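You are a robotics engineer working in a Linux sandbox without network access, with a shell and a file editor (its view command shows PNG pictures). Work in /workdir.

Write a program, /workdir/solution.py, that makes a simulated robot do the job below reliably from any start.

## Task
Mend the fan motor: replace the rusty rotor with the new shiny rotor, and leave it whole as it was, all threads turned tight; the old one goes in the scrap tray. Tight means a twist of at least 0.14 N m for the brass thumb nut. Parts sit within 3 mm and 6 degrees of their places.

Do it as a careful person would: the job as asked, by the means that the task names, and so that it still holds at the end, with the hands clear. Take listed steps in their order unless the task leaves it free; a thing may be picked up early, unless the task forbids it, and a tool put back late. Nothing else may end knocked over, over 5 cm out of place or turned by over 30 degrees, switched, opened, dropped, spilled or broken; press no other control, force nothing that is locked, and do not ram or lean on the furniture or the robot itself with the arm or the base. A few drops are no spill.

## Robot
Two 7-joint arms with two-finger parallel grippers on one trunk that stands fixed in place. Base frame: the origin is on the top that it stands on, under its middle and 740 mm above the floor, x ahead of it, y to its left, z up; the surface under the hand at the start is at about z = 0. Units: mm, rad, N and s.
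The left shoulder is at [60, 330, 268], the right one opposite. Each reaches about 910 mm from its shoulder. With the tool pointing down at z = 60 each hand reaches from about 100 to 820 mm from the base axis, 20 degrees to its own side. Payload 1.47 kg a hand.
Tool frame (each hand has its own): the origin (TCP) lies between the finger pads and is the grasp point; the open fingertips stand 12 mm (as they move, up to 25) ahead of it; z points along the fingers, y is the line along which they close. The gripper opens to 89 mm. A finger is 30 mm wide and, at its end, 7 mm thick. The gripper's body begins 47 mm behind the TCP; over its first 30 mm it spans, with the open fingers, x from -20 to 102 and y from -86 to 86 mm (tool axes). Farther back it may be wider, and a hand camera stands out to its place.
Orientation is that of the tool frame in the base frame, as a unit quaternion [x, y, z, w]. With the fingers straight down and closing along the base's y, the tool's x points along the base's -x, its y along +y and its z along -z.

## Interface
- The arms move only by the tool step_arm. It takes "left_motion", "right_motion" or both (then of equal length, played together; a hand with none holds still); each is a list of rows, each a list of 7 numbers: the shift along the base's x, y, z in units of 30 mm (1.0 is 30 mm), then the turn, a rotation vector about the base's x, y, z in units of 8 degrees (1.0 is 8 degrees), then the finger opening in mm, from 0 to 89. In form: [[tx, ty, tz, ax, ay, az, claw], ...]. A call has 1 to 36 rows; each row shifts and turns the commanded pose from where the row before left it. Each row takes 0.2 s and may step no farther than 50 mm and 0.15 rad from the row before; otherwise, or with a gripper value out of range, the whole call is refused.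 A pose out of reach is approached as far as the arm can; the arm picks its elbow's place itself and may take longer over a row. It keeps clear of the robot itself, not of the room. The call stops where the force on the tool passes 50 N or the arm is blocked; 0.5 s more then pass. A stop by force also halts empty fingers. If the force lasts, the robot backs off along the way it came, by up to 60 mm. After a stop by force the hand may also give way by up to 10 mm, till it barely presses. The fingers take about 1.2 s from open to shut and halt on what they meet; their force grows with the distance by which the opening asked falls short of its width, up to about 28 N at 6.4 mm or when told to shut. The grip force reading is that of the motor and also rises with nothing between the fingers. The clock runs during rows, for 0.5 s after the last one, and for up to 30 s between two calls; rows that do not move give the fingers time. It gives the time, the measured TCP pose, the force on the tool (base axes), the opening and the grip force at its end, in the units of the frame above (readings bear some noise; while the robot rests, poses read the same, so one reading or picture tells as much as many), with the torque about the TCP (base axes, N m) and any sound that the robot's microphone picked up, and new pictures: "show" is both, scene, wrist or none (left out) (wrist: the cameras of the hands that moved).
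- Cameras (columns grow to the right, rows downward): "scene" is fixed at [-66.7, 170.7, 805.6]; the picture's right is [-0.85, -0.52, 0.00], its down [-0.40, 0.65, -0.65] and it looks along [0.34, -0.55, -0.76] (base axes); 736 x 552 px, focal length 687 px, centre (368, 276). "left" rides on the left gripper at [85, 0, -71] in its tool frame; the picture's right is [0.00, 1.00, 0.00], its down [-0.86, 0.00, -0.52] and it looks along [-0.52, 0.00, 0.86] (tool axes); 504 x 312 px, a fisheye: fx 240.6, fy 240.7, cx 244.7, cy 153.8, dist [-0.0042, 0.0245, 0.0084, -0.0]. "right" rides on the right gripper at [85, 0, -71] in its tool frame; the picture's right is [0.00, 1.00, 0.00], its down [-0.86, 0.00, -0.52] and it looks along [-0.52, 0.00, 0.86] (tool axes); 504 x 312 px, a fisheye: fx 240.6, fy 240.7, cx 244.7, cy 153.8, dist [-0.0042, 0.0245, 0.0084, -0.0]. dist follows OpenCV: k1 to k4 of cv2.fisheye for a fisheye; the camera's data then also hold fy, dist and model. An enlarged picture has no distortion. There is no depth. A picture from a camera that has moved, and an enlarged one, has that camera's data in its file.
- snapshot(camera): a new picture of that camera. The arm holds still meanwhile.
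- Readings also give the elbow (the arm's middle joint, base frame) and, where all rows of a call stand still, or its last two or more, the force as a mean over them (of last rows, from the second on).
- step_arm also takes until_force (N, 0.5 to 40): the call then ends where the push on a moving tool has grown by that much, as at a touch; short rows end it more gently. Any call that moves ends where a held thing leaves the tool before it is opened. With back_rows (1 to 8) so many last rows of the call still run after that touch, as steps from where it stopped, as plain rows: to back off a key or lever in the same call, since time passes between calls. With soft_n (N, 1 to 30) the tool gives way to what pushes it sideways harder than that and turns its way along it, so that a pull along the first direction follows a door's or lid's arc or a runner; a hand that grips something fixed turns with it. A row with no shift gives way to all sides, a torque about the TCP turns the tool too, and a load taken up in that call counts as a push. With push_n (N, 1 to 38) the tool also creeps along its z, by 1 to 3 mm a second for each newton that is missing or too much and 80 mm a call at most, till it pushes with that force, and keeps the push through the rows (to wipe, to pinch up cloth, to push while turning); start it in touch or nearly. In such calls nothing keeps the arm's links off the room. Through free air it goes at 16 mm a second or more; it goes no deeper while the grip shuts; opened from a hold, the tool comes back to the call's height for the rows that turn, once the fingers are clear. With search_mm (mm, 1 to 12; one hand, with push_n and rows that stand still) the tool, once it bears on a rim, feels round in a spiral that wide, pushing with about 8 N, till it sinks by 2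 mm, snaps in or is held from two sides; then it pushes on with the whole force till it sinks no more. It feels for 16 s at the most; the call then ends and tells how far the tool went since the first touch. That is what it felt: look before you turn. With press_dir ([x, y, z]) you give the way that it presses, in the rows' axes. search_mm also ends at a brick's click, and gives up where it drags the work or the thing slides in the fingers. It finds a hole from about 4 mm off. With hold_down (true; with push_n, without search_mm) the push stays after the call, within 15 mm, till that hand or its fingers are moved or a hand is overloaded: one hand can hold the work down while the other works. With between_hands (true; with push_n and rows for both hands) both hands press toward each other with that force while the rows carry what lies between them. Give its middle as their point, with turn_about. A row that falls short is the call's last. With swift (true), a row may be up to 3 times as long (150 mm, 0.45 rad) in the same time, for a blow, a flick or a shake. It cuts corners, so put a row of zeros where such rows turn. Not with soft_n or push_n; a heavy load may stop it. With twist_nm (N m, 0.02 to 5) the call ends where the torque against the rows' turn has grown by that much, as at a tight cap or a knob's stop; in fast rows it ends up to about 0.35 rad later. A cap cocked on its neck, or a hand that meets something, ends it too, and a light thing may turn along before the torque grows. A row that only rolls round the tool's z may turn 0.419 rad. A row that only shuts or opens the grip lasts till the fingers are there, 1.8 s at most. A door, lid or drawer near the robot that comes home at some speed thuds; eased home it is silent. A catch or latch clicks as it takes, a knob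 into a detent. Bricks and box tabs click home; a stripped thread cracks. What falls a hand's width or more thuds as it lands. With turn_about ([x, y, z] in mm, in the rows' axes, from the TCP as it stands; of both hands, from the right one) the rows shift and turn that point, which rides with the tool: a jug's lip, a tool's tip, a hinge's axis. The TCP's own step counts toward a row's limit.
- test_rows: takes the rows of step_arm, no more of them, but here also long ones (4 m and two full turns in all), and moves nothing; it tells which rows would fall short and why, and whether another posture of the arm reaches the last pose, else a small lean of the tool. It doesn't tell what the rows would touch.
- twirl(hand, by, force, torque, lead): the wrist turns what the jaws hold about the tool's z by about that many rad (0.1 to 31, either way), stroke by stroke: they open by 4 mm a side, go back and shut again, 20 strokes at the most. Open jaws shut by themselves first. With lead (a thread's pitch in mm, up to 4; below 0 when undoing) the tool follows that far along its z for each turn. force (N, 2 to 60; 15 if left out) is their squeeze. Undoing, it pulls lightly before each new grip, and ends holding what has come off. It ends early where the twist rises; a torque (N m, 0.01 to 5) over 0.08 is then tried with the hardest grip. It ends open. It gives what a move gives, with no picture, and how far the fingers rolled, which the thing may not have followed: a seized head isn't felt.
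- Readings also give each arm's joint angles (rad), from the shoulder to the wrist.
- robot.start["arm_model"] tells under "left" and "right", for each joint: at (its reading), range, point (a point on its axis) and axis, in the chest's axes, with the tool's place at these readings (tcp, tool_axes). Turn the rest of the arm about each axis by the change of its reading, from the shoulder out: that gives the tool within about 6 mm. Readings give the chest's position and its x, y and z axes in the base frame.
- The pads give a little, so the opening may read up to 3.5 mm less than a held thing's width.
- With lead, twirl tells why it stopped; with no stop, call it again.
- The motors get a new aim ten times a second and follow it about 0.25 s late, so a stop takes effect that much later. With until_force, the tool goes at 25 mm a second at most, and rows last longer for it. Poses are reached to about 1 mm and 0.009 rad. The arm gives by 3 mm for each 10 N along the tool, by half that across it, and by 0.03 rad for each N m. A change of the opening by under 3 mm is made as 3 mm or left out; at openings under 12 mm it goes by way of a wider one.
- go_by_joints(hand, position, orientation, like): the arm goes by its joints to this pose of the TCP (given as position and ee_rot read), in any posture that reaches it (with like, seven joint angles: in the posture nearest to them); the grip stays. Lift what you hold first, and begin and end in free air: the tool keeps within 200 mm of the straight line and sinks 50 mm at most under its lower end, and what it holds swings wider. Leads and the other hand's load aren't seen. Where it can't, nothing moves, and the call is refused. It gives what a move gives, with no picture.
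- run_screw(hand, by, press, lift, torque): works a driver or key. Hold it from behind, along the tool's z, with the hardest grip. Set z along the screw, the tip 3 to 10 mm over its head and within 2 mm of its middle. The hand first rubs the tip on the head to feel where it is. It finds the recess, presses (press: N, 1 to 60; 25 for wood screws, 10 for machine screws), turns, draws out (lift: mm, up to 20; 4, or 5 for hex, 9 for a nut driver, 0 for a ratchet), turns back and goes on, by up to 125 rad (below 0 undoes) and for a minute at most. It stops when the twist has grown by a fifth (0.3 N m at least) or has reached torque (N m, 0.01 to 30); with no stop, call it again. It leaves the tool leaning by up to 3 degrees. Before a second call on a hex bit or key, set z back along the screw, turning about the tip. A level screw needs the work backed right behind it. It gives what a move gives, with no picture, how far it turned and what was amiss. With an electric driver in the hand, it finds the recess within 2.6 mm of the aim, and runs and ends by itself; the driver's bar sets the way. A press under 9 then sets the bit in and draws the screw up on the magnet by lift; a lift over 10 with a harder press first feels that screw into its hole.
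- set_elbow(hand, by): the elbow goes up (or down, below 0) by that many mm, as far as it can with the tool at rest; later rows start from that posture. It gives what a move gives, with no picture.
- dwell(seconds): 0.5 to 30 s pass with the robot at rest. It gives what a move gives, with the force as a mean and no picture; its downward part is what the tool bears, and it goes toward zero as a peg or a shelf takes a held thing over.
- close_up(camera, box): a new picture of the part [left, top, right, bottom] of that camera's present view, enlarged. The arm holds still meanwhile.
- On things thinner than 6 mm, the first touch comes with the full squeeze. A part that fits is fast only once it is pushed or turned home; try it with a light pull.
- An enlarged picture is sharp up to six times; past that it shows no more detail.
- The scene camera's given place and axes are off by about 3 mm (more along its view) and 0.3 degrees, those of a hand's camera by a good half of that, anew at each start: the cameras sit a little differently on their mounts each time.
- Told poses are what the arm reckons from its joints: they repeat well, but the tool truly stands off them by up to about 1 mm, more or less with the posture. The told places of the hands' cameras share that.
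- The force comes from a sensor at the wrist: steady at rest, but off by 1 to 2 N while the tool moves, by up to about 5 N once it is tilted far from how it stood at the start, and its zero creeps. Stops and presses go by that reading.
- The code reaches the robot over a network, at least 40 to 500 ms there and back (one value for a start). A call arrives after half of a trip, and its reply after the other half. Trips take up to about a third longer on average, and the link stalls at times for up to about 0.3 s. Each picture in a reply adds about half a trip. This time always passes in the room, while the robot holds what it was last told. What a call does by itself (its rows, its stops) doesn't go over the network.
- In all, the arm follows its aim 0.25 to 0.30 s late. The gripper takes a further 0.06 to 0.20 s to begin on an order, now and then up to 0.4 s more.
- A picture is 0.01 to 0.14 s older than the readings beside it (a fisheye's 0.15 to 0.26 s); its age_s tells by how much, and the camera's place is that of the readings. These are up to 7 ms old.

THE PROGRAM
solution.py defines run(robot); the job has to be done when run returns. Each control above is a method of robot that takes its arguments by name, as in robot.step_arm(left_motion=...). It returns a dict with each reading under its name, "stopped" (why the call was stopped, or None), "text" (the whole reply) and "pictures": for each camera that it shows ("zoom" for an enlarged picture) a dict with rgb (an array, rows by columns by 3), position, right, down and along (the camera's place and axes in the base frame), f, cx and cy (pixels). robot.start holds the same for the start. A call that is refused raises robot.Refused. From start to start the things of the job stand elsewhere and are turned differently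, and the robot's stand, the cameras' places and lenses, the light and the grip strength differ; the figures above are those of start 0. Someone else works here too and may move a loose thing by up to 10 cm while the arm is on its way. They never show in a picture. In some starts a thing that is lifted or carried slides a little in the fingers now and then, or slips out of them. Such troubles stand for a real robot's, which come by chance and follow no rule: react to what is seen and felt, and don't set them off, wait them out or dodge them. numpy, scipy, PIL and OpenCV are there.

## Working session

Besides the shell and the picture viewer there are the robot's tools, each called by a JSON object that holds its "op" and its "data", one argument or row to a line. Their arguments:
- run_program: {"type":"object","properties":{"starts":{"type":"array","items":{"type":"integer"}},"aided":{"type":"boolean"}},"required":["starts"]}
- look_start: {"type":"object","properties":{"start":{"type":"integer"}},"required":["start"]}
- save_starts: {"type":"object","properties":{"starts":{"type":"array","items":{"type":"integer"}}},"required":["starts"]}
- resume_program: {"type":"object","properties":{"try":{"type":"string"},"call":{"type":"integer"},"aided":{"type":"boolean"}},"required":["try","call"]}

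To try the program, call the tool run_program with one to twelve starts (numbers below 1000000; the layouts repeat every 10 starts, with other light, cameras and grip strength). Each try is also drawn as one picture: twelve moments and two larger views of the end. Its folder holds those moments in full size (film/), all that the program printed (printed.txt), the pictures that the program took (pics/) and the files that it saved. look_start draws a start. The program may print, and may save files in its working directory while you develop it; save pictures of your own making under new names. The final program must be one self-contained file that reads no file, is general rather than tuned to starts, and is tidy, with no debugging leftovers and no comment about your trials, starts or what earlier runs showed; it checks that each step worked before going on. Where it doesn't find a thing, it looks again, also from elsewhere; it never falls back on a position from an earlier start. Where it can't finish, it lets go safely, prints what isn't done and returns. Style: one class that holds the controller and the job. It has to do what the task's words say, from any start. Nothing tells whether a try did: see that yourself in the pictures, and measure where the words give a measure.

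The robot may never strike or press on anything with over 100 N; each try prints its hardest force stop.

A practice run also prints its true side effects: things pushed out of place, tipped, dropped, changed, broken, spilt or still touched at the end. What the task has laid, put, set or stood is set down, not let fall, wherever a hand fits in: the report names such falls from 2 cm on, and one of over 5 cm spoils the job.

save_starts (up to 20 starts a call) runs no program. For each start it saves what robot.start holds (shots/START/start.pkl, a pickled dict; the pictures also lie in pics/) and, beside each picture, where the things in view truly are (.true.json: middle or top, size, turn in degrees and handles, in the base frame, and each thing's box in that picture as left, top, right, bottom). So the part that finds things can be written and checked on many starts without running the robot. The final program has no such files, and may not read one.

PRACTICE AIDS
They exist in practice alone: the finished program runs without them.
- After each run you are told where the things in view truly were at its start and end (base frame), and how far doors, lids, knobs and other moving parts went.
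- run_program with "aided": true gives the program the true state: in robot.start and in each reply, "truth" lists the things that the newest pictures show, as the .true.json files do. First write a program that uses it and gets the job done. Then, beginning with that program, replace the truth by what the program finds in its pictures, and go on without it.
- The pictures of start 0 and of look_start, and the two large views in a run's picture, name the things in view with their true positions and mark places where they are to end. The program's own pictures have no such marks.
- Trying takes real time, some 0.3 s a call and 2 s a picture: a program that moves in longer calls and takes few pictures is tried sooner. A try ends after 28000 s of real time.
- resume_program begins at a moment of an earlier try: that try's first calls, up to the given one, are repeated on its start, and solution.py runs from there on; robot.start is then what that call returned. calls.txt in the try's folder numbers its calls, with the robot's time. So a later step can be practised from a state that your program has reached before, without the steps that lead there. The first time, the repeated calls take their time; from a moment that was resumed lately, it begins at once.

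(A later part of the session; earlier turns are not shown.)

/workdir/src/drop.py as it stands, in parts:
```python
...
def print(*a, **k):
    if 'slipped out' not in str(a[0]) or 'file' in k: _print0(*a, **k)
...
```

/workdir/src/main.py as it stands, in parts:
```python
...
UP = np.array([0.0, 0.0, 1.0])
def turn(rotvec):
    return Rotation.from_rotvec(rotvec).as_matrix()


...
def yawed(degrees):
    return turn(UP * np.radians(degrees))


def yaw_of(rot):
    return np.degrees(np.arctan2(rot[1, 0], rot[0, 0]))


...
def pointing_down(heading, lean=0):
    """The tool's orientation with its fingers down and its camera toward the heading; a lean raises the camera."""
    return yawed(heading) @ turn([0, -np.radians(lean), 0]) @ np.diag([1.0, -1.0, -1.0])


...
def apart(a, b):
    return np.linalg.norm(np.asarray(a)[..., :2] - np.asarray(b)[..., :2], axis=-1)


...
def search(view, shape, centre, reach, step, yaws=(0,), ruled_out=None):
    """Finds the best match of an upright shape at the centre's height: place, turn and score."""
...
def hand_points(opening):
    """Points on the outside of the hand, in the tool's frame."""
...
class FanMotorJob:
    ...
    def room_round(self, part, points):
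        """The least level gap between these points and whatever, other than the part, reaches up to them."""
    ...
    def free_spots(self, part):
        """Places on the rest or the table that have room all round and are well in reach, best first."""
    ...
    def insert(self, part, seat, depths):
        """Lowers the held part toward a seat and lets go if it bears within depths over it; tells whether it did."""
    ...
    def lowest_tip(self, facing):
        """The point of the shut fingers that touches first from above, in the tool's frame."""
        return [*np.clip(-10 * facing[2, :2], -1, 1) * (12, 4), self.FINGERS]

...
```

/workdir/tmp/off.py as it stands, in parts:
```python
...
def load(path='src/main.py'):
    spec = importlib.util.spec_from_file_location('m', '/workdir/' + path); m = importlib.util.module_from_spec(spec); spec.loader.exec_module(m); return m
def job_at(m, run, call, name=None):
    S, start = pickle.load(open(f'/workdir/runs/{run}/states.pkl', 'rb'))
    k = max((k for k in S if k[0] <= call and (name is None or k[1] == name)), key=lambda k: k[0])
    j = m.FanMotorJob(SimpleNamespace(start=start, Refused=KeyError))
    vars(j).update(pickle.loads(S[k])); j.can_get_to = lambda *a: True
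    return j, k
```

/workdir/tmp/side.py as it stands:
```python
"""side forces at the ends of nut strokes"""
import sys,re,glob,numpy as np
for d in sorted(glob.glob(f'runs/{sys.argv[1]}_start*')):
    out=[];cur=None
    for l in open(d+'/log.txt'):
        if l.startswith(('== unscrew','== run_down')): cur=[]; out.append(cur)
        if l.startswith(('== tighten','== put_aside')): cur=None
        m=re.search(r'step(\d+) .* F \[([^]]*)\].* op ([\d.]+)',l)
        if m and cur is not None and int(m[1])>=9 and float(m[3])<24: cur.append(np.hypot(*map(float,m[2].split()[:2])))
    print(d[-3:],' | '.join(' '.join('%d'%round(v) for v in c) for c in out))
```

{"op": "run_program", "data": {
  "starts": [184,185,186,187,188,189,190,191,192,193,194,195],
  "aided": true
}}

```text
start 184: the program ran to its end; ended at 805 s after 461 calls; force stops 0; side effects: none; picture: runs/056_start184/film.png
truly, at the start (base frame, mm): fan motor body middle [219.0, 93.0, 63.0], turned -84.0 degrees; shiny rotor middle [286.0, 328.0, 75.0], turned -94.0 degrees; motor end cover middle [219.0, 93.0, 111.0], turned -84.0 degrees; brass thumb nut middle [214.0, 141.0, 122.0], turned -84.0 degrees; brass thumb nut middle [225.0, 45.0, 122.0], turned -84.0 degrees; rusty rotor middle [219.0, 93.0, 103.0], turned -84.0 degrees; scrap tray top [186.0, -169.0, 4.0], turned -93.0 degrees; fan motor leaflet middle [451.0, 85.0, 133.0], turned -94.0 degrees; scrap tray middle [186.0, -169.0, 16.0], turned -93.0 degrees; motor parts rest middle [235.0, 387.0, 15.0], turned -94.0 degrees
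truly, at the end (base frame, mm): fan motor body middle [219.0, 94.0, 63.0], turned -83.0 degrees; shiny rotor middle [219.0, 94.0, 103.0], turned -151.0 degrees; motor end cover middle [220.0, 94.0, 111.0], turned -83.0 degrees; brass thumb nut middle [213.0, 141.0, 123.0], turned 101.0 degrees; brass thumb nut middle [225.0, 46.0, 123.0], turned 118.0 degrees; rusty rotor middle [185.0, -155.0, 26.0], turned 176.0 degrees; scrap tray top [186.0, -169.0, 4.0], turned -93.0 degrees; fan motor leaflet middle [451.0, 85.0, 133.0], turned -94.0 degrees; motor parts rest middle [235.0, 387.0, 15.0], turned -94.0 degrees; scrap tray middle [186.0, -169.0, 16.0], turned -93.0 degrees
the first nut slipped out of the fingers
the second nut slipped out of the fingers
the cover slipped out of the fingers
calls 458 t 805.0 real 2088

start 185: the program ran to its end; ended at 677 s after 368 calls; force stops 0; side effects: none; picture: runs/056_start185/film.png
truly, at the start (base frame, mm): fan motor body middle [210.0, -261.0, 63.0], turned -92.0 degrees; shiny rotor middle [257.0, -70.0, 75.0], turned -70.0 degrees; motor end cover middle [210.0, -261.0, 111.0], turned -92.0 degrees; brass thumb nut middle [212.0, -213.0, 122.0], turned -92.0 degrees; brass thumb nut middle [209.0, -309.0, 122.0], turned -92.0 degrees; rusty rotor middle [210.0, -261.0, 103.0], turned -92.0 degrees; scrap tray top [253.0, -564.0, 4.0], turned -86.0 degrees; fan motor leaflet middle [485.0, -229.0, 133.0], turned -87.0 degrees; scrap tray middle [253.0, -564.0, 16.0], turned -86.0 degrees; blue work t-shirt middle [443.0, 166.0, 43.0], its own corners (two of the hem, then the upper outer ends) [[568.0, 113.0, 2.0], [449.0, 169.0, 1.0], [458.0, 300.0, 1.0], [466.0, 56.0, 1.0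]], the middle of its top edge [323.0, 185.0, 4.0], 14% lying open; motor parts rest middle [186.0, -37.0, 15.0], turned -70.0 degrees
truly, at the end (base frame, mm): fan motor body middle [210.0, -260.0, 63.0], turned -92.0 degrees; shiny rotor middle [210.0, -261.0, 103.0], turned -99.0 degrees; motor end cover middle [210.0, -261.0, 111.0], turned -92.0 degrees; brass thumb nut middle [212.0, -212.0, 123.0], turned -165.0 degrees; brass thumb nut middle [208.0, -308.0, 123.0], turned 114.0 degrees; rusty rotor middle [252.0, -551.0, 26.0], turned -175.0 degrees; scrap tray top [253.0, -564.0, 4.0], turned -86.0 degrees; motor parts rest middle [186.0, -37.0, 15.0], turned -70.0 degrees; fan motor leaflet middle [485.0, -229.0, 133.0], turned -87.0 degrees; blue work t-shirt middle [443.0, 166.0, 43.0], its own corners (two of the hem, then the upper outer ends) [[568.0, 113.0, 2.0], [449.0, 169.0, 1.0], [458.0, 300.0, 1.0], [466.0, 56.0, 1.0]], the middle of its top edge [323.0, 185.0, 4.0], 14% lying open; scrap tray middle [253.0, -564.0, 16.0], turned -86.0 degrees
calls 368 t 676.9 real 1835

start 186: the program ran to its end; ended at 675 s after 372 calls; force stops 0; side effects: none; picture: runs/056_start186/film.png
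truly, at the start (base frame, mm): fan motor body middle [252.0, -264.0, 63.0], turned -78.0 degrees; shiny rotor middle [240.0, -85.0, 75.0], turned -90.0 degrees; motor end cover middle [252.0, -264.0, 111.0], turned -78.0 degrees; brass thumb nut middle [242.0, -217.0, 122.0], turned -78.0 degrees; brass thumb nut middle [262.0, -311.0, 122.0], turned -78.0 degrees; rusty rotor middle [252.0, -264.0, 103.0], turned -78.0 degrees; scrap tray top [281.0, -554.0, 4.0], turned -91.0 degrees; fan motor leaflet middle [456.0, -293.0, 133.0], turned -88.0 degrees; scrap tray middle [281.0, -554.0, 16.0], turned -91.0 degrees; motor parts rest middle [185.0, -30.0, 15.0], turned -90.0 degrees; blue work t-shirt middle [462.0, 152.0, 43.0], its own corners (two of the hem, then the upper outer ends) [[586.0, 96.0, 2.0], [468.0, 155.0, 1.0], [480.0, 285.0, 1.0], [482.0, 42.0, 1.0]], the middle of its top edge [343.0, 174.0, 4.0], 14% lying open
truly, at the end (base frame, mm): fan motor body middle [250.0, -264.0, 63.0], turned -78.0 degrees; shiny rotor middle [250.0, -264.0, 103.0], turned -124.0 degrees; motor end cover middle [250.0, -264.0, 111.0], turned -79.0 degrees; brass thumb nut middle [241.0, -217.0, 123.0], turned -150.0 degrees; brass thumb nut middle [260.0, -311.0, 123.0], turned -165.0 degrees; rusty rotor middle [282.0, -540.0, 26.0], turned 179.0 degrees; scrap tray top [281.0, -554.0, 4.0], turned -91.0 degrees; fan motor leaflet middle [456.0, -293.0, 133.0], turned -88.0 degrees; motor parts rest middle [185.0, -30.0, 15.0], turned -90.0 degrees; blue work t-shirt middle [462.0, 152.0, 43.0], its own corners (two of the hem, then the upper outer ends) [[586.0, 96.0, 2.0], [468.0, 155.0, 1.0], [480.0, 285.0, 1.0], [482.0, 42.0, 1.0]], the middle of its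 top edge [343.0, 174.0, 4.0], 14% lying open; scrap tray middle [281.0, -554.0, 16.0], turned -91.0 degrees
calls 372 t 674.8 real 1885

start 187: the program ran to its end; ended at 741 s after 370 calls; force stops 0; side effects: none; picture: runs/056_start187/film.png
truly, at the start (base frame, mm): fan motor body middle [205.0, -322.0, 63.0], turned -78.0 degrees; shiny rotor middle [229.0, -110.0, 75.0], turned -87.0 degrees; motor end cover middle [205.0, -322.0, 111.0], turned -78.0 degrees; brass thumb nut middle [194.0, -275.0, 122.0], turned -78.0 degrees; brass thumb nut middle [215.0, -368.0, 122.0], turned -78.0 degrees; rusty rotor middle [205.0, -322.0, 103.0], turned -78.0 degrees; scrap tray top [202.0, -551.0, 4.0], turned -66.0 degrees; scrap tray middle [202.0, -551.0, 16.0], turned -66.0 degrees; blue work t-shirt middle [473.0, 119.0, 43.0], its own corners (two of the hem, then the upper outer ends) [[592.0, 53.0, 2.0], [479.0, 121.0, 1.0], [501.0, 250.0, 1.0], [484.0, 7.0, 1.0]], the middle of its top edge [355.0, 150.0, 4.0], 14% lying open; fan motor leaflet middle [470.0, -298.0, 133.0], turned -73.0 degrees; motor parts rest middle [171.0, -57.0, 15.0], turned -87.0 degrees
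truly, at the end (base frame, mm): fan motor body middle [205.0, -322.0, 63.0], turned -77.0 degrees; shiny rotor middle [205.0, -322.0, 103.0], turned -133.0 degrees; motor end cover middle [205.0, -321.0, 111.0], turned -77.0 degrees; brass thumb nut middle [194.0, -275.0, 123.0], turned -155.0 degrees; brass thumb nut middle [215.0, -369.0, 123.0], turned -162.0 degrees; rusty rotor middle [208.0, -562.0, 26.0], turned -156.0 degrees; scrap tray top [202.0, -551.0, 4.0], turned -66.0 degrees; fan motor leaflet middle [470.0, -298.0, 133.0], turned -73.0 degrees; motor parts rest middle [171.0, -57.0, 15.0], turned -87.0 degrees; scrap tray middle [202.0, -551.0, 16.0], turned -66.0 degrees; blue work t-shirt middle [473.0, 119.0, 43.0], its own corners (two of the hem, then the upper outer ends) [[592.0, 53.0, 2.0], [479.0, 121.0, 1.0], [501.0, 250.0, 1.0], [484.0, 7.0, 1.0]], the middle of its top edge [355.0, 150.0, 4.0], 14% lying open
calls 370 t 741.0 real 1998

start 188: the program ran to its end; ended at 779 s after 395 calls; force stops 0; side effects: none; picture: runs/056_start188/film.png
truly, at the start (base frame, mm): fan motor body middle [232.0, -304.0, 63.0], turned -104.0 degrees; shiny rotor middle [263.0, -70.0, 75.0], turned -77.0 degrees; motor end cover middle [232.0, -304.0, 111.0], turned -104.0 degrees; brass thumb nut middle [243.0, -257.0, 122.0], turned -104.0 degrees; brass thumb nut middle [220.0, -350.0, 122.0], turned -104.0 degrees; rusty rotor middle [232.0, -304.0, 103.0], turned -104.0 degrees; scrap tray top [231.0, -517.0, 4.0], turned -87.0 degrees; blue work t-shirt middle [458.0, 139.0, 43.0], its own corners (two of the hem, then the upper outer ends) [[583.0, 84.0, 2.0], [464.0, 141.0, 1.0], [475.0, 272.0, 1.0],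 [480.0, 29.0, 1.0]], the middle of its top edge [338.0, 158.0, 4.0], 14% lying open; fan motor leaflet middle [470.0, -291.0, 133.0], turned -81.0 degrees; scrap tray middle [231.0, -517.0, 16.0], turned -87.0 degrees; motor parts rest middle [197.0, -28.0, 15.0], turned -77.0 degrees
truly, at the end (base frame, mm): fan motor body middle [231.0, -304.0, 63.0], turned -104.0 degrees; shiny rotor middle [231.0, -303.0, 103.0], turned -119.0 degrees; motor end cover middle [232.0, -304.0, 111.0], turned -103.0 degrees; brass thumb nut middle [243.0, -257.0, 123.0], turned -171.0 degrees; brass thumb nut middle [220.0, -350.0, 123.0], turned 167.0 degrees; rusty rotor middle [231.0, -504.0, 26.0], turned -177.0 degrees; scrap tray top [231.0, -517.0, 4.0], turned -87.0 degrees; fan motor leaflet middle [470.0, -291.0, 133.0], turned -81.0 degrees; motor parts rest middle [197.0, -28.0, 15.0], turned -77.0 degrees; scrap tray middle [231.0, -517.0, 16.0], turned -87.0 degrees; blue work t-shirt middle [458.0, 139.0, 43.0], its own corners (two of the hem, then the upper outer ends) [[583.0, 84.0, 2.0], [464.0, 141.0, 1.0], [475.0, 272.0, 1.0], [480.0, 29.0, 1.0]], the middle of its top edge [338.0, 158.0, 4.0], 14% lying open
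the second nut slipped out of the fingers
calls 395 t 778.4 real 2087

start 189: the program ran to its end; ended at 807 s after 402 calls; force stops 0; side effects: none; picture: runs/056_start189/film.png
truly, at the start (base frame, mm): fan motor body middle [226.0, 43.0, 63.0], turned -112.0 degrees; shiny rotor middle [277.0, 247.0, 75.0], turned -92.0 degrees; motor end cover middle [226.0, 43.0, 111.0], turned -112.0 degrees; brass thumb nut middle [245.0, 88.0, 122.0], turned -112.0 degrees; brass thumb nut middle [208.0, -1.0, 122.0], turned -112.0 degrees; rusty rotor middle [226.0, 43.0, 103.0], turned -112.0 degrees; scrap tray top [169.0, -186.0, 4.0], turned -90.0 degrees; fan motor leaflet middle [459.0, 43.0, 133.0], turned -99.0 degrees; motor parts rest middle [224.0, 305.0, 15.0], turned -92.0 degrees; blue work t-shirt middle [516.0, 434.0, 43.0], its own corners (two of the hem, then the upper outer ends) [[626.0, 354.0, 2.0], [522.0, 435.0, 1.0], [560.0, 561.0, 1.0], [513.0, 322.0, 1.0]], the middle of its top edge [403.0, 479.0, 4.0], 14% lying open
truly, at the end (base frame, mm): fan motor body middle [226.0, 43.0, 63.0], turned -112.0 degrees; shiny rotor middle [226.0, 43.0, 103.0], turned -135.0 degrees; motor end cover middle [227.0, 43.0, 111.0], turned -112.0 degrees; brass thumb nut middle [245.0, 88.0, 123.0], turned 169.0 degrees; brass thumb nut middle [208.0, -1.0, 123.0], turned 172.0 degrees; rusty rotor middle [175.0, -172.0, 26.0], turned 180.0 degrees; scrap tray top [169.0, -186.0, 4.0], turned -90.0 degrees; fan motor leaflet middle [459.0, 43.0, 133.0], turned -99.0 degrees; motor parts rest middle [224.0, 305.0, 15.0], turned -92.0 degrees; scrap tray middle [169.0, -186.0, 16.0], turned -90.0 degrees
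calls 396 t 807.1 real 2152

start 190: the program ran to its end; ended at 708 s after 373 calls; force stops 0; side effects: none; picture: runs/056_start190/film.png
truly, at the start (base frame, mm): fan motor body middle [207.0, -288.0, 63.0], turned -92.0 degrees; shiny rotor middle [272.0, -86.0, 75.0], turned -88.0 degrees; motor end cover middle [207.0, -288.0, 111.0], turned -92.0 degrees; brass thumb nut middle [209.0, -241.0, 122.0], turned -92.0 degrees; brass thumb nut middle [206.0, -336.0, 122.0], turned -92.0 degrees; rusty rotor middle [207.0, -288.0, 103.0], turned -92.0 degrees; scrap tray top [231.0, -563.0, 4.0], turned -109.0 degrees; blue work t-shirt middle [464.0, 145.0, 43.0], its own corners (two of the hem, then the upper outer ends) [[587.0, 86.0, 2.0], [471.0, 148.0, 1.0], [486.0, 278.0, 1.0], [481.0, 35.0, 1.0]], the middle of its top edge [345.0, 170.0, 4.0], 14% lying open; fan motor leaflet middle [473.0, -287.0, 133.0], turned -84.0 degrees; motor parts rest middle [215.0, -34.0, 15.0], turned -88.0 degrees; scrap tray middle [231.0, -563.0, 16.0], turned -109.0 degrees
truly, at the end (base frame, mm): fan motor body middle [206.0, -289.0, 63.0], turned -92.0 degrees; shiny rotor middle [206.0, -289.0, 103.0], turned -119.0 degrees; motor end cover middle [206.0, -288.0, 111.0], turned -92.0 degrees; brass thumb nut middle [208.0, -241.0, 123.0], turned -166.0 degrees; brass thumb nut middle [204.0, -337.0, 123.0], turned -168.0 degrees; rusty rotor middle [235.0, -550.0, 26.0], turned 161.0 degrees; scrap tray top [231.0, -563.0, 4.0], turned -109.0 degrees; fan motor leaflet middle [473.0, -287.0, 133.0], turned -84.0 degrees; motor parts rest middle [215.0, -34.0, 15.0], turned -88.0 degrees; scrap tray middle [231.0, -563.0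, 16.0], turned -109.0 degrees; blue work t-shirt middle [464.0, 145.0, 43.0], its own corners (two of the hem, then the upper outer ends) [[587.0, 86.0, 2.0], [471.0, 148.0, 1.0], [486.0, 278.0, 1.0], [481.0, 35.0, 1.0]], the middle of its top edge [345.0, 170.0, 4.0], 14% lying open
calls 373 t 707.8 real 1925

start 191: the program ran to its end; ended at 796 s after 395 calls; force stops 0; side effects: none; picture: runs/056_start191/film.png
truly, at the start (base frame, mm): fan motor body middle [189.0, -61.0, 63.0], turned -91.0 degrees; shiny rotor middle [203.0, 101.0, 75.0], turned -85.0 degrees; motor end cover middle [189.0, -61.0, 111.0], turned -91.0 degrees; brass thumb nut middle [191.0, -13.0, 122.0], turned -91.0 degrees; brass thumb nut middle [188.0, -109.0, 122.0], turned -91.0 degrees; rusty rotor middle [189.0, -61.0, 103.0], turned -91.0 degrees; scrap tray top [250.0, -376.0, 4.0], turned -84.0 degrees; fan motor leaflet middle [422.0, -18.0, 133.0], turned -80.0 degrees; scrap tray middle [250.0, -376.0, 16.0], turned -84.0 degrees
truly, at the end (base frame, mm): fan motor body middle [190.0, -61.0, 63.0], turned -91.0 degrees; shiny rotor middle [190.0, -61.0, 103.0], turned -92.0 degrees; motor end cover middle [190.0, -61.0, 111.0], turned -92.0 degrees; brass thumb nut middle [191.0, -13.0, 123.0], turned -169.0 degrees; brass thumb nut middle [189.0, -109.0, 123.0], turned 166.0 degrees; rusty rotor middle [251.0, -364.0, 26.0], turned -172.0 degrees; scrap tray top [250.0, -376.0, 4.0], turned -84.0 degrees; fan motor leaflet middle [422.0, -18.0, 133.0], turned -80.0 degrees; motor parts rest middle [143.0, 151.0, 15.0], turned -85.0 degrees; blue work t-shirt middle [436.0, 358.0, 43.0], its own corners (two of the hem, then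 the upper outer ends) [[560.0, 302.0, 2.0], [442.0, 360.0, 1.0], [454.0, 491.0, 1.0], [456.0, 247.0, 1.0]], the middle of its top edge [316.0, 379.0, 4.0], 14% lying open
calls 395 t 796.1 real 2055

start 192: the program ran to its end; ended at 661 s after 365 calls; force stops 0; side effects: none; picture: runs/056_start192/film.png
truly, at the start (base frame, mm): fan motor body middle [261.0, -281.0, 63.0], turned -86.0 degrees; shiny rotor middle [268.0, -54.0, 75.0], turned -76.0 degrees; motor end cover middle [261.0, -281.0, 111.0], turned -86.0 degrees; brass thumb nut middle [258.0, -234.0, 122.0], turned -86.0 degrees; brass thumb nut middle [265.0, -329.0, 122.0], turned -86.0 degrees; rusty rotor middle [261.0, -281.0, 103.0], turned -86.0 degrees; scrap tray top [269.0, -518.0, 4.0], turned -81.0 degrees; fan motor leaflet middle [465.0, -229.0, 133.0], turned -82.0 degrees; blue work t-shirt middle [457.0, 137.0, 43.0], its own corners (two of the hem, then the upper outer ends) [[582.0, 83.0, 2.0], [463.0, 140.0, 1.0], [474.0, 271.0, 1.0], [478.0, 27.0, 1.0]], the middle of its top edge [338.0, 157.0, 4.0], 14% lying open; motor parts rest middle [201.0, -15.0, 15.0], turned -76.0 degrees; scrap tray middle [269.0, -518.0, 16.0], turned -81.0 degrees
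truly, at the end (base frame, mm): fan motor body middle [261.0, -282.0, 63.0], turned -86.0 degrees; shiny rotor middle [261.0, -282.0, 103.0], turned -115.0 degrees; motor end cover middle [261.0, -282.0, 111.0], turned -86.0 degrees; brass thumb nut middle [258.0, -234.0, 123.0], turned -161.0 degrees; brass thumb nut middle [265.0, -330.0, 123.0], turned -178.0 degrees; rusty rotor middle [266.0, -504.0, 26.0], turned -170.0 degrees; scrap tray top [269.0, -518.0, 4.0], turned -81.0 degrees; fan motor leaflet middle [465.0, -229.0, 133.0], turned -82.0 degrees; motor parts rest middle [201.0, -15.0, 15.0], turned -76.0 degrees; scrap tray middle [269.0, -518.0, 16.0], turned -81.0 degrees; blue work t-shirt middle [457.0, 137.0, 43.0], its own corners (two of the hem, then the upper outer ends) [[582.0, 83.0, 2.0], [463.0, 140.0, 1.0], [474.0, 271.0, 1.0], [478.0, 27.0, 1.0]], the middle of its top edge [338.0, 157.0, 4.0], 14% lying open
calls 365 t 660.5 real 1847

start 193: the program ran to its end; ended at 727 s after 391 calls; force stops 0; side effects: none; picture: runs/056_start193/film.png
truly, at the start (base frame, mm): fan motor body middle [185.0, -146.0, 63.0], turned -70.0 degrees; shiny rotor middle [251.0, 100.0, 75.0], turned -87.0 degrees; motor end cover middle [185.0, -146.0, 111.0], turned -70.0 degrees; brass thumb nut middle [168.0, -101.0, 122.0], turned -70.0 degrees; brass thumb nut middle [201.0, -191.0, 122.0], turned -70.0 degrees; scrap tray top [192.0, -399.0, 4.0], turned -89.0 degrees; fan motor leaflet middle [430.0, -140.0, 133.0], turned -96.0 degrees; blue work t-shirt middle [481.0, 287.0, 43.0], its own corners (two of the hem, then the upper outer ends) [[596.0, 214.0, 2.0], [487.0, 289.0, 1.0], [518.0, 417.0, 1.0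], [485.0, 175.0, 1.0]], the middle of its top edge [366.0, 325.0, 4.0], 14% lying open
truly, at the end (base frame, mm): fan motor body middle [184.0, -147.0, 63.0], turned -69.0 degrees; shiny rotor middle [184.0, -147.0, 103.0], turned -97.0 degrees; motor end cover middle [184.0, -147.0, 111.0], turned -69.0 degrees; brass thumb nut middle [167.0, -102.0, 123.0], turned 78.0 degrees; brass thumb nut middle [201.0, -192.0, 123.0], turned -155.0 degrees; rusty rotor middle [193.0, -413.0, 26.0], turned -179.0 degrees; scrap tray top [192.0, -399.0, 4.0], turned -89.0 degrees; fan motor leaflet middle [430.0, -140.0, 133.0], turned -96.0 degrees; motor parts rest middle [193.0, 151.0, 15.0], turned -87.0 degrees; scrap tray middle [192.0, -399.0, 16.0], turned -89.0 degrees; blue work t-shirt middle [481.0, 287.0, 43.0], its own corners (two of the hem, then the upper outer ends) [[596.0, 214.0, 2.0], [487.0, 289.0, 1.0], [518.0, 417.0, 1.0], [485.0, 175.0, 1.0]], the middle of its top edge [366.0, 325.0, 4.0], 14% lying open
calls 391 t 726.5 real 1978

start 194: the program ran to its end; ended at 787 s after 383 calls; force stops 0; side effects: none; picture: runs/056_start194/film.png
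truly, at the start (base frame, mm): fan motor body middle [219.0, 93.0, 63.0], turned -84.0 degrees; shiny rotor middle [286.0, 328.0, 75.0], turned -94.0 degrees; motor end cover middle [219.0, 93.0, 111.0], turned -84.0 degrees; brass thumb nut middle [214.0, 141.0, 122.0], turned -84.0 degrees; brass thumb nut middle [225.0, 45.0, 122.0], turned -84.0 degrees; rusty rotor middle [219.0, 93.0, 103.0], turned -84.0 degrees; scrap tray top [186.0, -169.0, 4.0], turned -93.0 degrees; fan motor leaflet middle [451.0, 85.0, 133.0], turned -94.0 degrees; scrap tray middle [186.0, -169.0, 16.0], turned -93.0 degrees; blue work t-shirt middle [518.0, 467.0, 43.0], its own corners (two of the hem, then the upper outer ends) [[629.0, 387.0, 2.0], [525.0, 468.0, 1.0], [562.0, 594.0, 1.0], [516.0, 355.0, 1.0]], the middle of its top edge [405.0, 511.0, 4.0], 14% lying open; motor parts rest middle [235.0, 387.0, 15.0], turned -94.0 degrees
truly, at the end (base frame, mm): fan motor body middle [219.0, 93.0, 63.0], turned -83.0 degrees; shiny rotor middle [219.0, 93.0, 103.0], turned -152.0 degrees; motor end cover middle [220.0, 93.0, 111.0], turned -83.0 degrees; brass thumb nut middle [214.0, 141.0, 123.0], turned -161.0 degrees; brass thumb nut middle [225.0, 45.0, 123.0], turned -172.0 degrees; rusty rotor middle [186.0, -156.0, 26.0], turned 176.0 degrees; scrap tray top [186.0, -169.0, 4.0], turned -93.0 degrees; fan motor leaflet middle [451.0, 85.0, 133.0], turned -94.0 degrees; motor parts rest middle [235.0, 387.0, 15.0], turned -94.0 degrees; scrap tray middle [186.0, -169.0, 16.0], turned -93.0 degrees
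calls 379 t 786.4 real 2026

start 195: the program ran to its end; ended at 749 s after 385 calls; force stops 0; side effects: none; picture: runs/056_start195/film.png
truly, at the start (base frame, mm): fan motor body middle [210.0, -261.0, 63.0], turned -92.0 degrees; shiny rotor middle [257.0, -70.0, 75.0], turned -70.0 degrees; motor end cover middle [210.0, -261.0, 111.0], turned -92.0 degrees; brass thumb nut middle [212.0, -213.0, 122.0], turned -92.0 degrees; brass thumb nut middle [209.0, -309.0, 122.0], turned -92.0 degrees; rusty rotor middle [210.0, -261.0, 103.0], turned -92.0 degrees; scrap tray top [253.0, -564.0, 4.0], turned -86.0 degrees; fan motor leaflet middle [485.0, -229.0, 133.0], turned -87.0 degrees; scrap tray middle [253.0, -564.0, 16.0], turned -86.0 degrees; motor parts rest middle [186.0, -37.0, 15.0], turned -70.0 degrees; blue work t-shirt middle [443.0, 166.0, 43.0], its own corners (two of the hem, then the upper outer ends) [[568.0, 113.0, 2.0], [449.0, 169.0, 1.0], [458.0, 300.0, 1.0], [466.0, 56.0, 1.0]], the middle of its top edge [323.0, 185.0, 4.0], 14% lying open
truly, at the end (base frame, mm): fan motor body middle [208.0, -262.0, 63.0], turned -93.0 degrees; shiny rotor middle [208.0, -262.0, 103.0], turned -99.0 degrees; motor end cover middle [208.0, -262.0, 111.0], turned -93.0 degrees; brass thumb nut middle [211.0, -214.0, 123.0], turned -160.0 degrees; brass thumb nut middle [205.0, -310.0, 123.0], turned -172.0 degrees; rusty rotor middle [255.0, -550.0, 26.0], turned -176.0 degrees; scrap tray top [253.0, -564.0, 4.0], turned -86.0 degrees; motor parts rest middle [186.0, -37.0, 15.0], turned -70.0 degrees; fan motor leaflet middle [485.0, -229.0, 133.0], turned -87.0 degrees; blue work t-shirt middle [443.0, 166.0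, 43.0], its own corners (two of the hem, then the upper outer ends) [[568.0, 113.0, 2.0], [449.0, 169.0, 1.0], [458.0, 300.0, 1.0], [466.0, 56.0, 1.0]], the middle of its top edge [323.0, 185.0, 4.0], 14% lying open; scrap tray middle [253.0, -564.0, 16.0], turned -86.0 degrees
calls 385 t 749.3 real 2075
```

```bash
cd /workdir && for d in runs/056_*; do ./ev.sh $(basename $d) | cut -c1-420; done; python tmp/side.py 056 | tail -14
```

```text
056_start184 1:short | 25:REFUSED | 60:SLIP  | 60:HOLD first nut [1.0, -1.3, 17.0] t0 | 81:HOLD first nut [0.8, -0.4, -2.6] t1 | 114:SLIP  | 136:HOLD second nut [-0.7, 0.5, -2.8] t0 | 188:REFUSED | 200:REFUSED | 266:sight-(cover 5) | 270:sight-(cover 12) | 276:sight-(cover 12) | 292:SLIP  | 298:sight-(cover 12) | 304:sight-(cover 12)
056_start185 243:spiral
056_start186 273:spiral
056_start187 275:spiral | 352:HOLD first nut [-0.5, 0.6, -2.6] t0
056_start188 258:SLIP 
056_start189 1:short | 3:short | 11:REFUSED | 25:REFUSED | 26:REFUSED | 30:REFUSED | 164:REFUSED | 176:REFUSED | 286:spiral | 350:spiral | 369:HOLD first nut [-0.5, 0.4, -2.6] t0
056_start190 
056_start191 257:sight-(second nut 5) | 261:sight-(second nut 12) | 262:sight_stray-() | 272:sight-(second nut 12) | 273:sight_stray-()
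056_start192 263:spiral
056_start193 2:short | 254:spiral
056_start194 24:REFUSED | 28:REFUSED | 66:HOLD first nut [-0.2, -0.7, 2.7] t1 | 162:REFUSED | 174:REFUSED
056_start195 68:HOLD first nut [-2.4, -1.2, 0.3] t0 | 107:HOLD second nut [-2.4, -1.5, 1.0] t0 | 197:HOLD shiny rotor [-0.2, 0.8, -2.6] t0 | 249:spiral
184 3 4 3 3 3 4 4 3 | 1 | 5 3 3 3 1 3 3 2 | 0 | 1 1 1 1 1 4 2 2 | 4 4 4 1 5 4 1 0
185 4 5 4 3 0 4 5 0 | 1 1 1 4 0 2 1 1 | 4 1 5 2 2 3 3 2 | 2 2 1 3 4 1 2 1
186 5 0 5 0 4 4 0 1 | 2 4 5 5 5 0 1 2 | 2 2 3 3 3 1 2 1 | 1 1 1 1 1 2 2 1
187 1 2 2 1 0 1 1 1 | 6 4 5 5 1 1 1 1 | 2 1 1 1 2 2 1 2 | 5 4 3 3 3 3 3 3
188 4 1 1 5 3 4 3 3 | 5 0 5 1 0 1 0 0 | 1 3 3 1 4 4 4 1 | 5 2 1 1 2 2 1 5
189 3 4 4 3 4 4 0 0 | 0 1 3 3 1 1 3 0 | 3 4 1 1 1 2 1 1 | 3 2 1 2 2 1 1 1
190 1 1 3 4 1 1 1 1 | 0 6 5 0 1 1 0 0 | 3 2 2 3 5 3 3 1 | 5 2 2 2 3 6 2 2
191 4 4 0 3 3 3 3 0 | 4 4 1 3 1 4 3 3 | 5 1 1 1 1 5 3 2 | 1 3 3 3 3 2 1 2
192 1 1 1 1 1 1 0 0 | 7 3 1 1 2 3 1 1 | 3 1 1 4 1 1 1 1 | 3 5 4 1 2 1 1 2
193 4 4 1 0 1 1 0 1 | 6 1 1 0 1 4 3 0 | 5 4 5 2 3 1 3 2 | 2 1 2 3 2 1 2 2
194 7 0 1 1 0 1 1 1 | 1 4 4 4 3 3 3 3 | 5 2 2 2 2 2 3 3 | 5 1 1 1 1 0 1 1
195 4 4 4 3 5 3 4 4 | 6 4 6 5 5 5 5 5 | 2 3 3 3 3 3 3 1 | 5 5 1 3 3 2 3 4
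```

View /workdir/runs/056_start184/film.png

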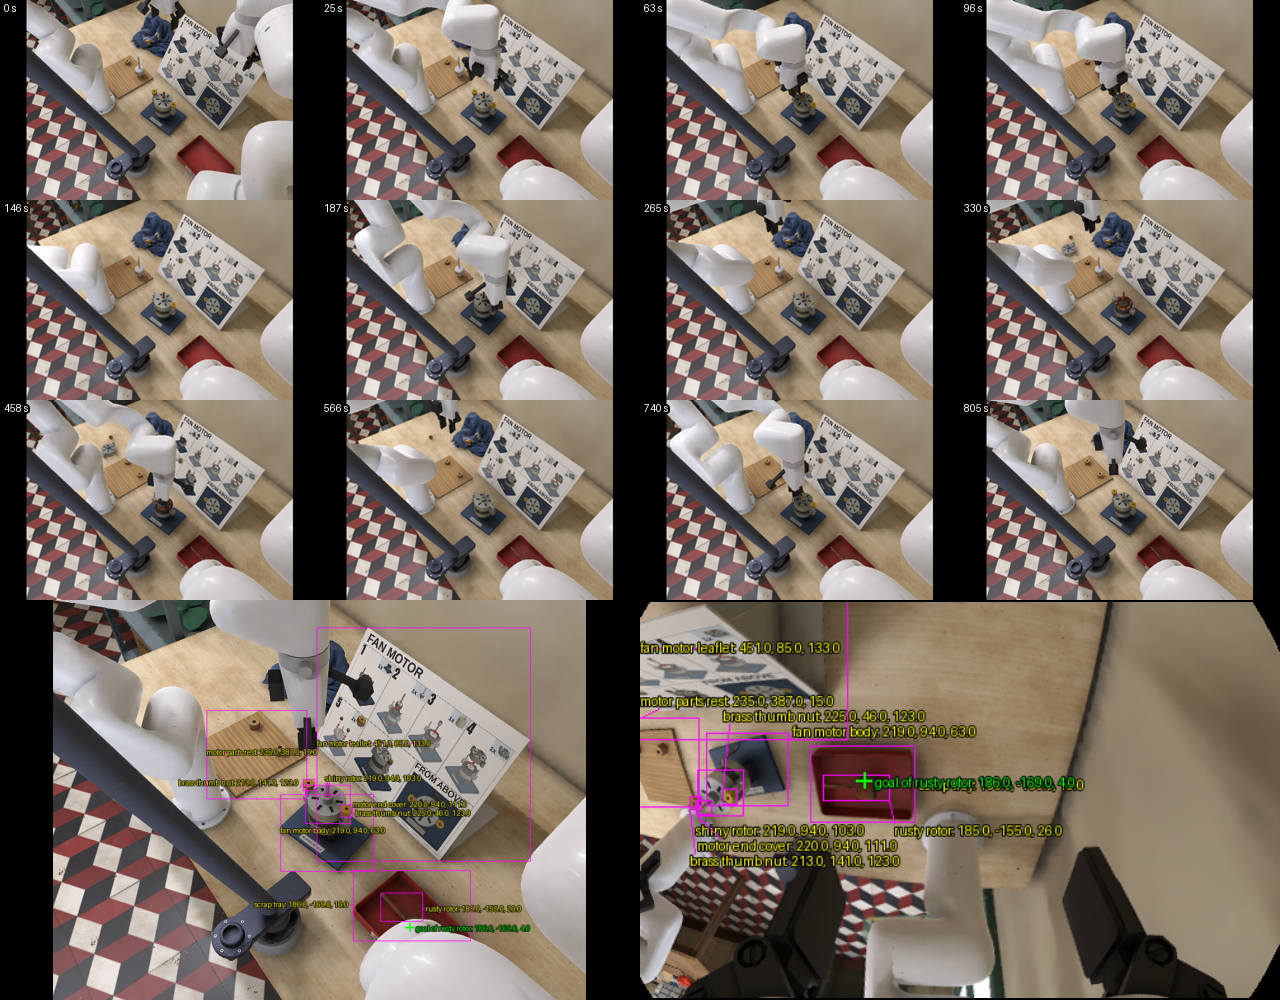

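```bash
cd /workdir && ls runs | grep -E '^05[2-5]'; cat runs/054*/printed.txt | tail -5; grep -E '^==|->' runs/054*/log.txt | grep -E 'drag_free|stray_grip|rescue|sight_stray|hover' | head -20 | cut -c1-200; cat tmp/off.py
```

```text
052_start173
053_start177
054_start173
055_start177
the second nut cannot be picked up
calls 241 t 367.5 real 304
== sight_stray second nut 22 0.68
      -> sight_stray => False
== sight_stray second nut 22 0.68
      -> sight_stray => False
== sight_stray second nut 22 0.68
      -> sight_stray => True
== rescue second nut
== stray_grip second nut list25
== drag_free second nut
== sight_stray second nut 22 0.68
      -> sight_stray => True
== rescue second nut
== stray_grip second nut list25
== drag_free second nut
== sight_stray second nut 22 0.68
      -> sight_stray => True
== rescue second nut
== stray_grip second nut list25
== drag_free second nut
== sight_stray second nut 22 0.68
"""offline job from a saved state"""
import sys, pickle, importlib.util, numpy as np
from types import SimpleNamespace
np.set_printoptions(precision=1, suppress=True, linewidth=200)
def load(path='src/main.py'):
    spec = importlib.util.spec_from_file_location('m', '/workdir/' + path); m = importlib.util.module_from_spec(spec); spec.loader.exec_module(m); return m
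def job_at(m, run, call, name=None):
    S, start = pickle.load(open(f'/workdir/runs/{run}/states.pkl', 'rb'))
    k = max((k for k in S if k[0] <= call and (name is None or k[1] == name)), key=lambda k: k[0])
    j = m.FanMotorJob(SimpleNamespace(start=start, Refused=KeyError))
    vars(j).update(pickle.loads(S[k])); j.can_get_to = lambda *a: True
    return j, k
```

```bash
cd /workdir && python - <<'P'
import re,glob
for d in sorted(glob.glob('runs/056_*')):
    out=[];cur=None
    for l in open(d+'/log.txt'):
        if l.startswith('== tighten'): cur=[]
        elif cur is not None and '-> tighten' in l:
            out.append((round(max(cur[2:])-cur[0],2), l.split()[-1])); cur=None
        elif cur is not None:
            m=re.search(r' T \[(.*?)\]',l)
            if m: cur.append(float(m[1].split()[2]))
    print(d[-3:],out)
P
```

```text
184 [(0.26, 'True'), (0.31, 'True')]
185 [(0.27, 'True'), (0.25, 'True')]
186 [(0.24, 'True'), (0.29, 'True')]
187 [(0.28, 'True'), (0.26, 'True')]
188 [(0.27, 'True'), (0.24, 'True')]
189 [(0.27, 'True'), (0.28, 'True')]
190 [(0.28, 'True'), (0.28, 'True')]
191 [(0.29, 'True'), (0.26, 'True')]
192 [(0.28, 'True'), (0.27, 'True')]
193 [(0.29, 'True'), (0.25, 'True')]
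194 [(0.31, 'True'), (0.27, 'True')]
195 [(0.29, 'True'), (0.27, 'True')]
```

```bash
cd /workdir && cat > tmp/a54.py <<'P'
import sys; sys.path.insert(0,'tmp')
from off import *
from itertools import product
m=load()
S,start=pickle.load(open('runs/054_start173/states.pkl','rb'))
print(sorted(S)[:30])
k=[k for k in sorted(S) if k[1]=='drag_free'] or sorted(S)[-1:]
j,k=job_at(m,'054_start173',k[0][0],k[0][1])
part=j.nuts[1]; UP=m.UP
print(k,part.place,part.tilt,m.yaw_of(part.rot),j.motor[0],m.yaw_of(j.motor[1]),j.hand)
outward, top = j.outward(part.place), part.place + (2 * part.radius if part.tilt else part.height) * UP
ways, spots = [m.yawed(outward + twist)[:, 0] for twist in range(0, 360, 15)], j.free_spots(part)
tips = [np.zeros(3), *(np.radians(lean) * axis for lean, axis in product((20, 40), ways[::3]))]
for step in (30,15):
  facings = [m.turn(tip) @ m.pointing_down(outward + twist) for tip, twist in product(tips, j.TWISTS) if twist % step == 0]
  for way in ways[::2]:
    sc=j.room_round(part, part.place + [8 * way + UP]) - m.apart(spots, part.place + 8 * way).min(initial=1000)
    grips = [(top + off * way - facing @ j.lowest_tip(facing), facing, 0) for off, facing in product((-4, 4, 12), facings)]
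    hands = [tcp + m.hand_points(o) @ f.T for tcp, f, o in grips]
    rooms = np.array([min(*(j.room_round(part, hand + shift) for shift in (0,35*way))) for hand in hands])
    print(step, way[:2], '%.1f'%sc, 'best %.1f'%rooms.max(), (rooms>-4).sum())
P
time python tmp/a54.py; awk '/== drag_free/{c++} c==1' runs/054_start173/log.txt | head -12 | cut -c1-220
```

```text
[(108, 'recover', ''), (111, 'take_off', 'second nut'), (134, 'pick_up', 'second nut')]
(134, 'pick_up', 'second nut') [ 202.2 -193.9   10.5] 0 -81.70622396469139 [ 183.5 -150.     0. ] 112.84683306561354 right
30 [0.7 0.7] -128.4 best -8.6 0
30 [0.3 1. ] -127.6 best -20.3 0
30 [-0.2  1. ] -129.1 best -31.8 0
30 [-0.7  0.7] -132.4 best -29.1 0
30 [-1.   0.3] -136.7 best -17.9 0
30 [-1.  -0.2] -140.7 best -7.9 0
30 [-0.7 -0.7] -143.3 best -8.0 0
30 [-0.3 -1. ] -144.1 best -7.0 0
30 [ 0.2 -1. ] -142.8 best -6.5 0
30 [ 0.7 -0.7] -139.6 best -6.5 0
30 [ 1.  -0.3] -135.4 best -7.2 0
30 [1.  0.2] -131.3 best -7.1 0
15 [0.7 0.7] -128.4 best -8.6 0
15 [0.3 1. ] -127.6 best -20.1 0
15 [-0.2  1. ] -129.1 best -31.8 0
15 [-0.7  0.7] -132.4 best -28.6 0
15 [-1.   0.3] -136.7 best -14.6 0
15 [-1.  -0.2] -140.7 best -7.8 0
15 [-0.7 -0.7] -143.3 best -8.0 0
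15 [-0.3 -1. ] -144.1 best -7.0 0
15 [ 0.2 -1. ] -142.8 best -6.4 0
15 [ 0.7 -0.7] -139.6 best -6.3 0
15 [ 1.  -0.3] -135.4 best -7.2 0
15 [1.  0.2] -131.3 best -7.1 0
== drag_free second nut
   162 step1 t274.8 r109 [ 156.3 -219.2  279.6] yaw48.7/tilt0.3 F [ 0.   0.2 -0.5] T [-0.02 -0.01  0.02] op 32.0 0.1 q3 0.02  
== locate second nut
   163 go_b t275.6 r111 [ 158.9 -220.   279.5] yaw47.6/tilt0.3 F [ 0.1  0.1 -0.6] T [-0.01  0.    0.02] op 32.0 0.2 q3 0.01  
== sight_stray second nut 22 0.68
   165 close_up [202, 43, 286, 127]
      -> best ([ 159.04 -220.     10.5 ] yaw0.0/tilt0.0 0.93 0 47.84) {0: 0.93, 48: 0.8, 180: 0.83, 90: 0.76}
      -> sight_stray => True
      -> locate => True
== try_to_take second nut
== upright_grip second nut [ 159.04 -220.     10.5 ] 0
== rescue second nut
real	1m8.295s
user	1m7.923s
sys	0m0.165s
```

```bash
cd /workdir && sed -i 's/^print(k,part.place/part.place=np.array([159,-220,10.5]); part.stray=True\nprint(k,part.place/; s/for step in (30,15)/for step in (30,)/' tmp/a54.py && time python tmp/a54.py; grep -E 'T brass' runs/054_start173/log.txt | tail -2
```

```text
[(108, 'recover', ''), (111, 'take_off', 'second nut'), (134, 'pick_up', 'second nut')]
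(134, 'pick_up', 'second nut') [ 159.  -220.    10.5] 0 -81.70622396469139 [ 183.5 -150.     0. ] 112.84683306561354 right
30 [0.7 0.7] -140.7 best -10.6 0
30 [0.2 1. ] -138.8 best -16.7 0
30 [-0.3  1. ] -136.6 best -14.0 0
30 [-0.7  0.7] -134.8 best -2.6 1
30 [-1.   0.2] -134.1 best -6.4 0
30 [-1.  -0.3] -134.5 best -5.2 0
30 [-0.7 -0.7] -135.9 best 7.9 3
30 [-0.2 -1. ] -137.8 best 2.2 3
30 [ 0.3 -1. ] -139.7 best 3.0 7
30 [ 0.7 -0.7] -139.6 best 6.2 8
30 [ 1.  -0.2] -139.4 best 3.7 5
30 [1.  0.3] -139.9 best -6.4 0
        T brass thumb nut (250,11,8,107,0) (160,-220,20,28,0)
real	0m22.289s
user	0m22.287s
sys	0m0.076s
```

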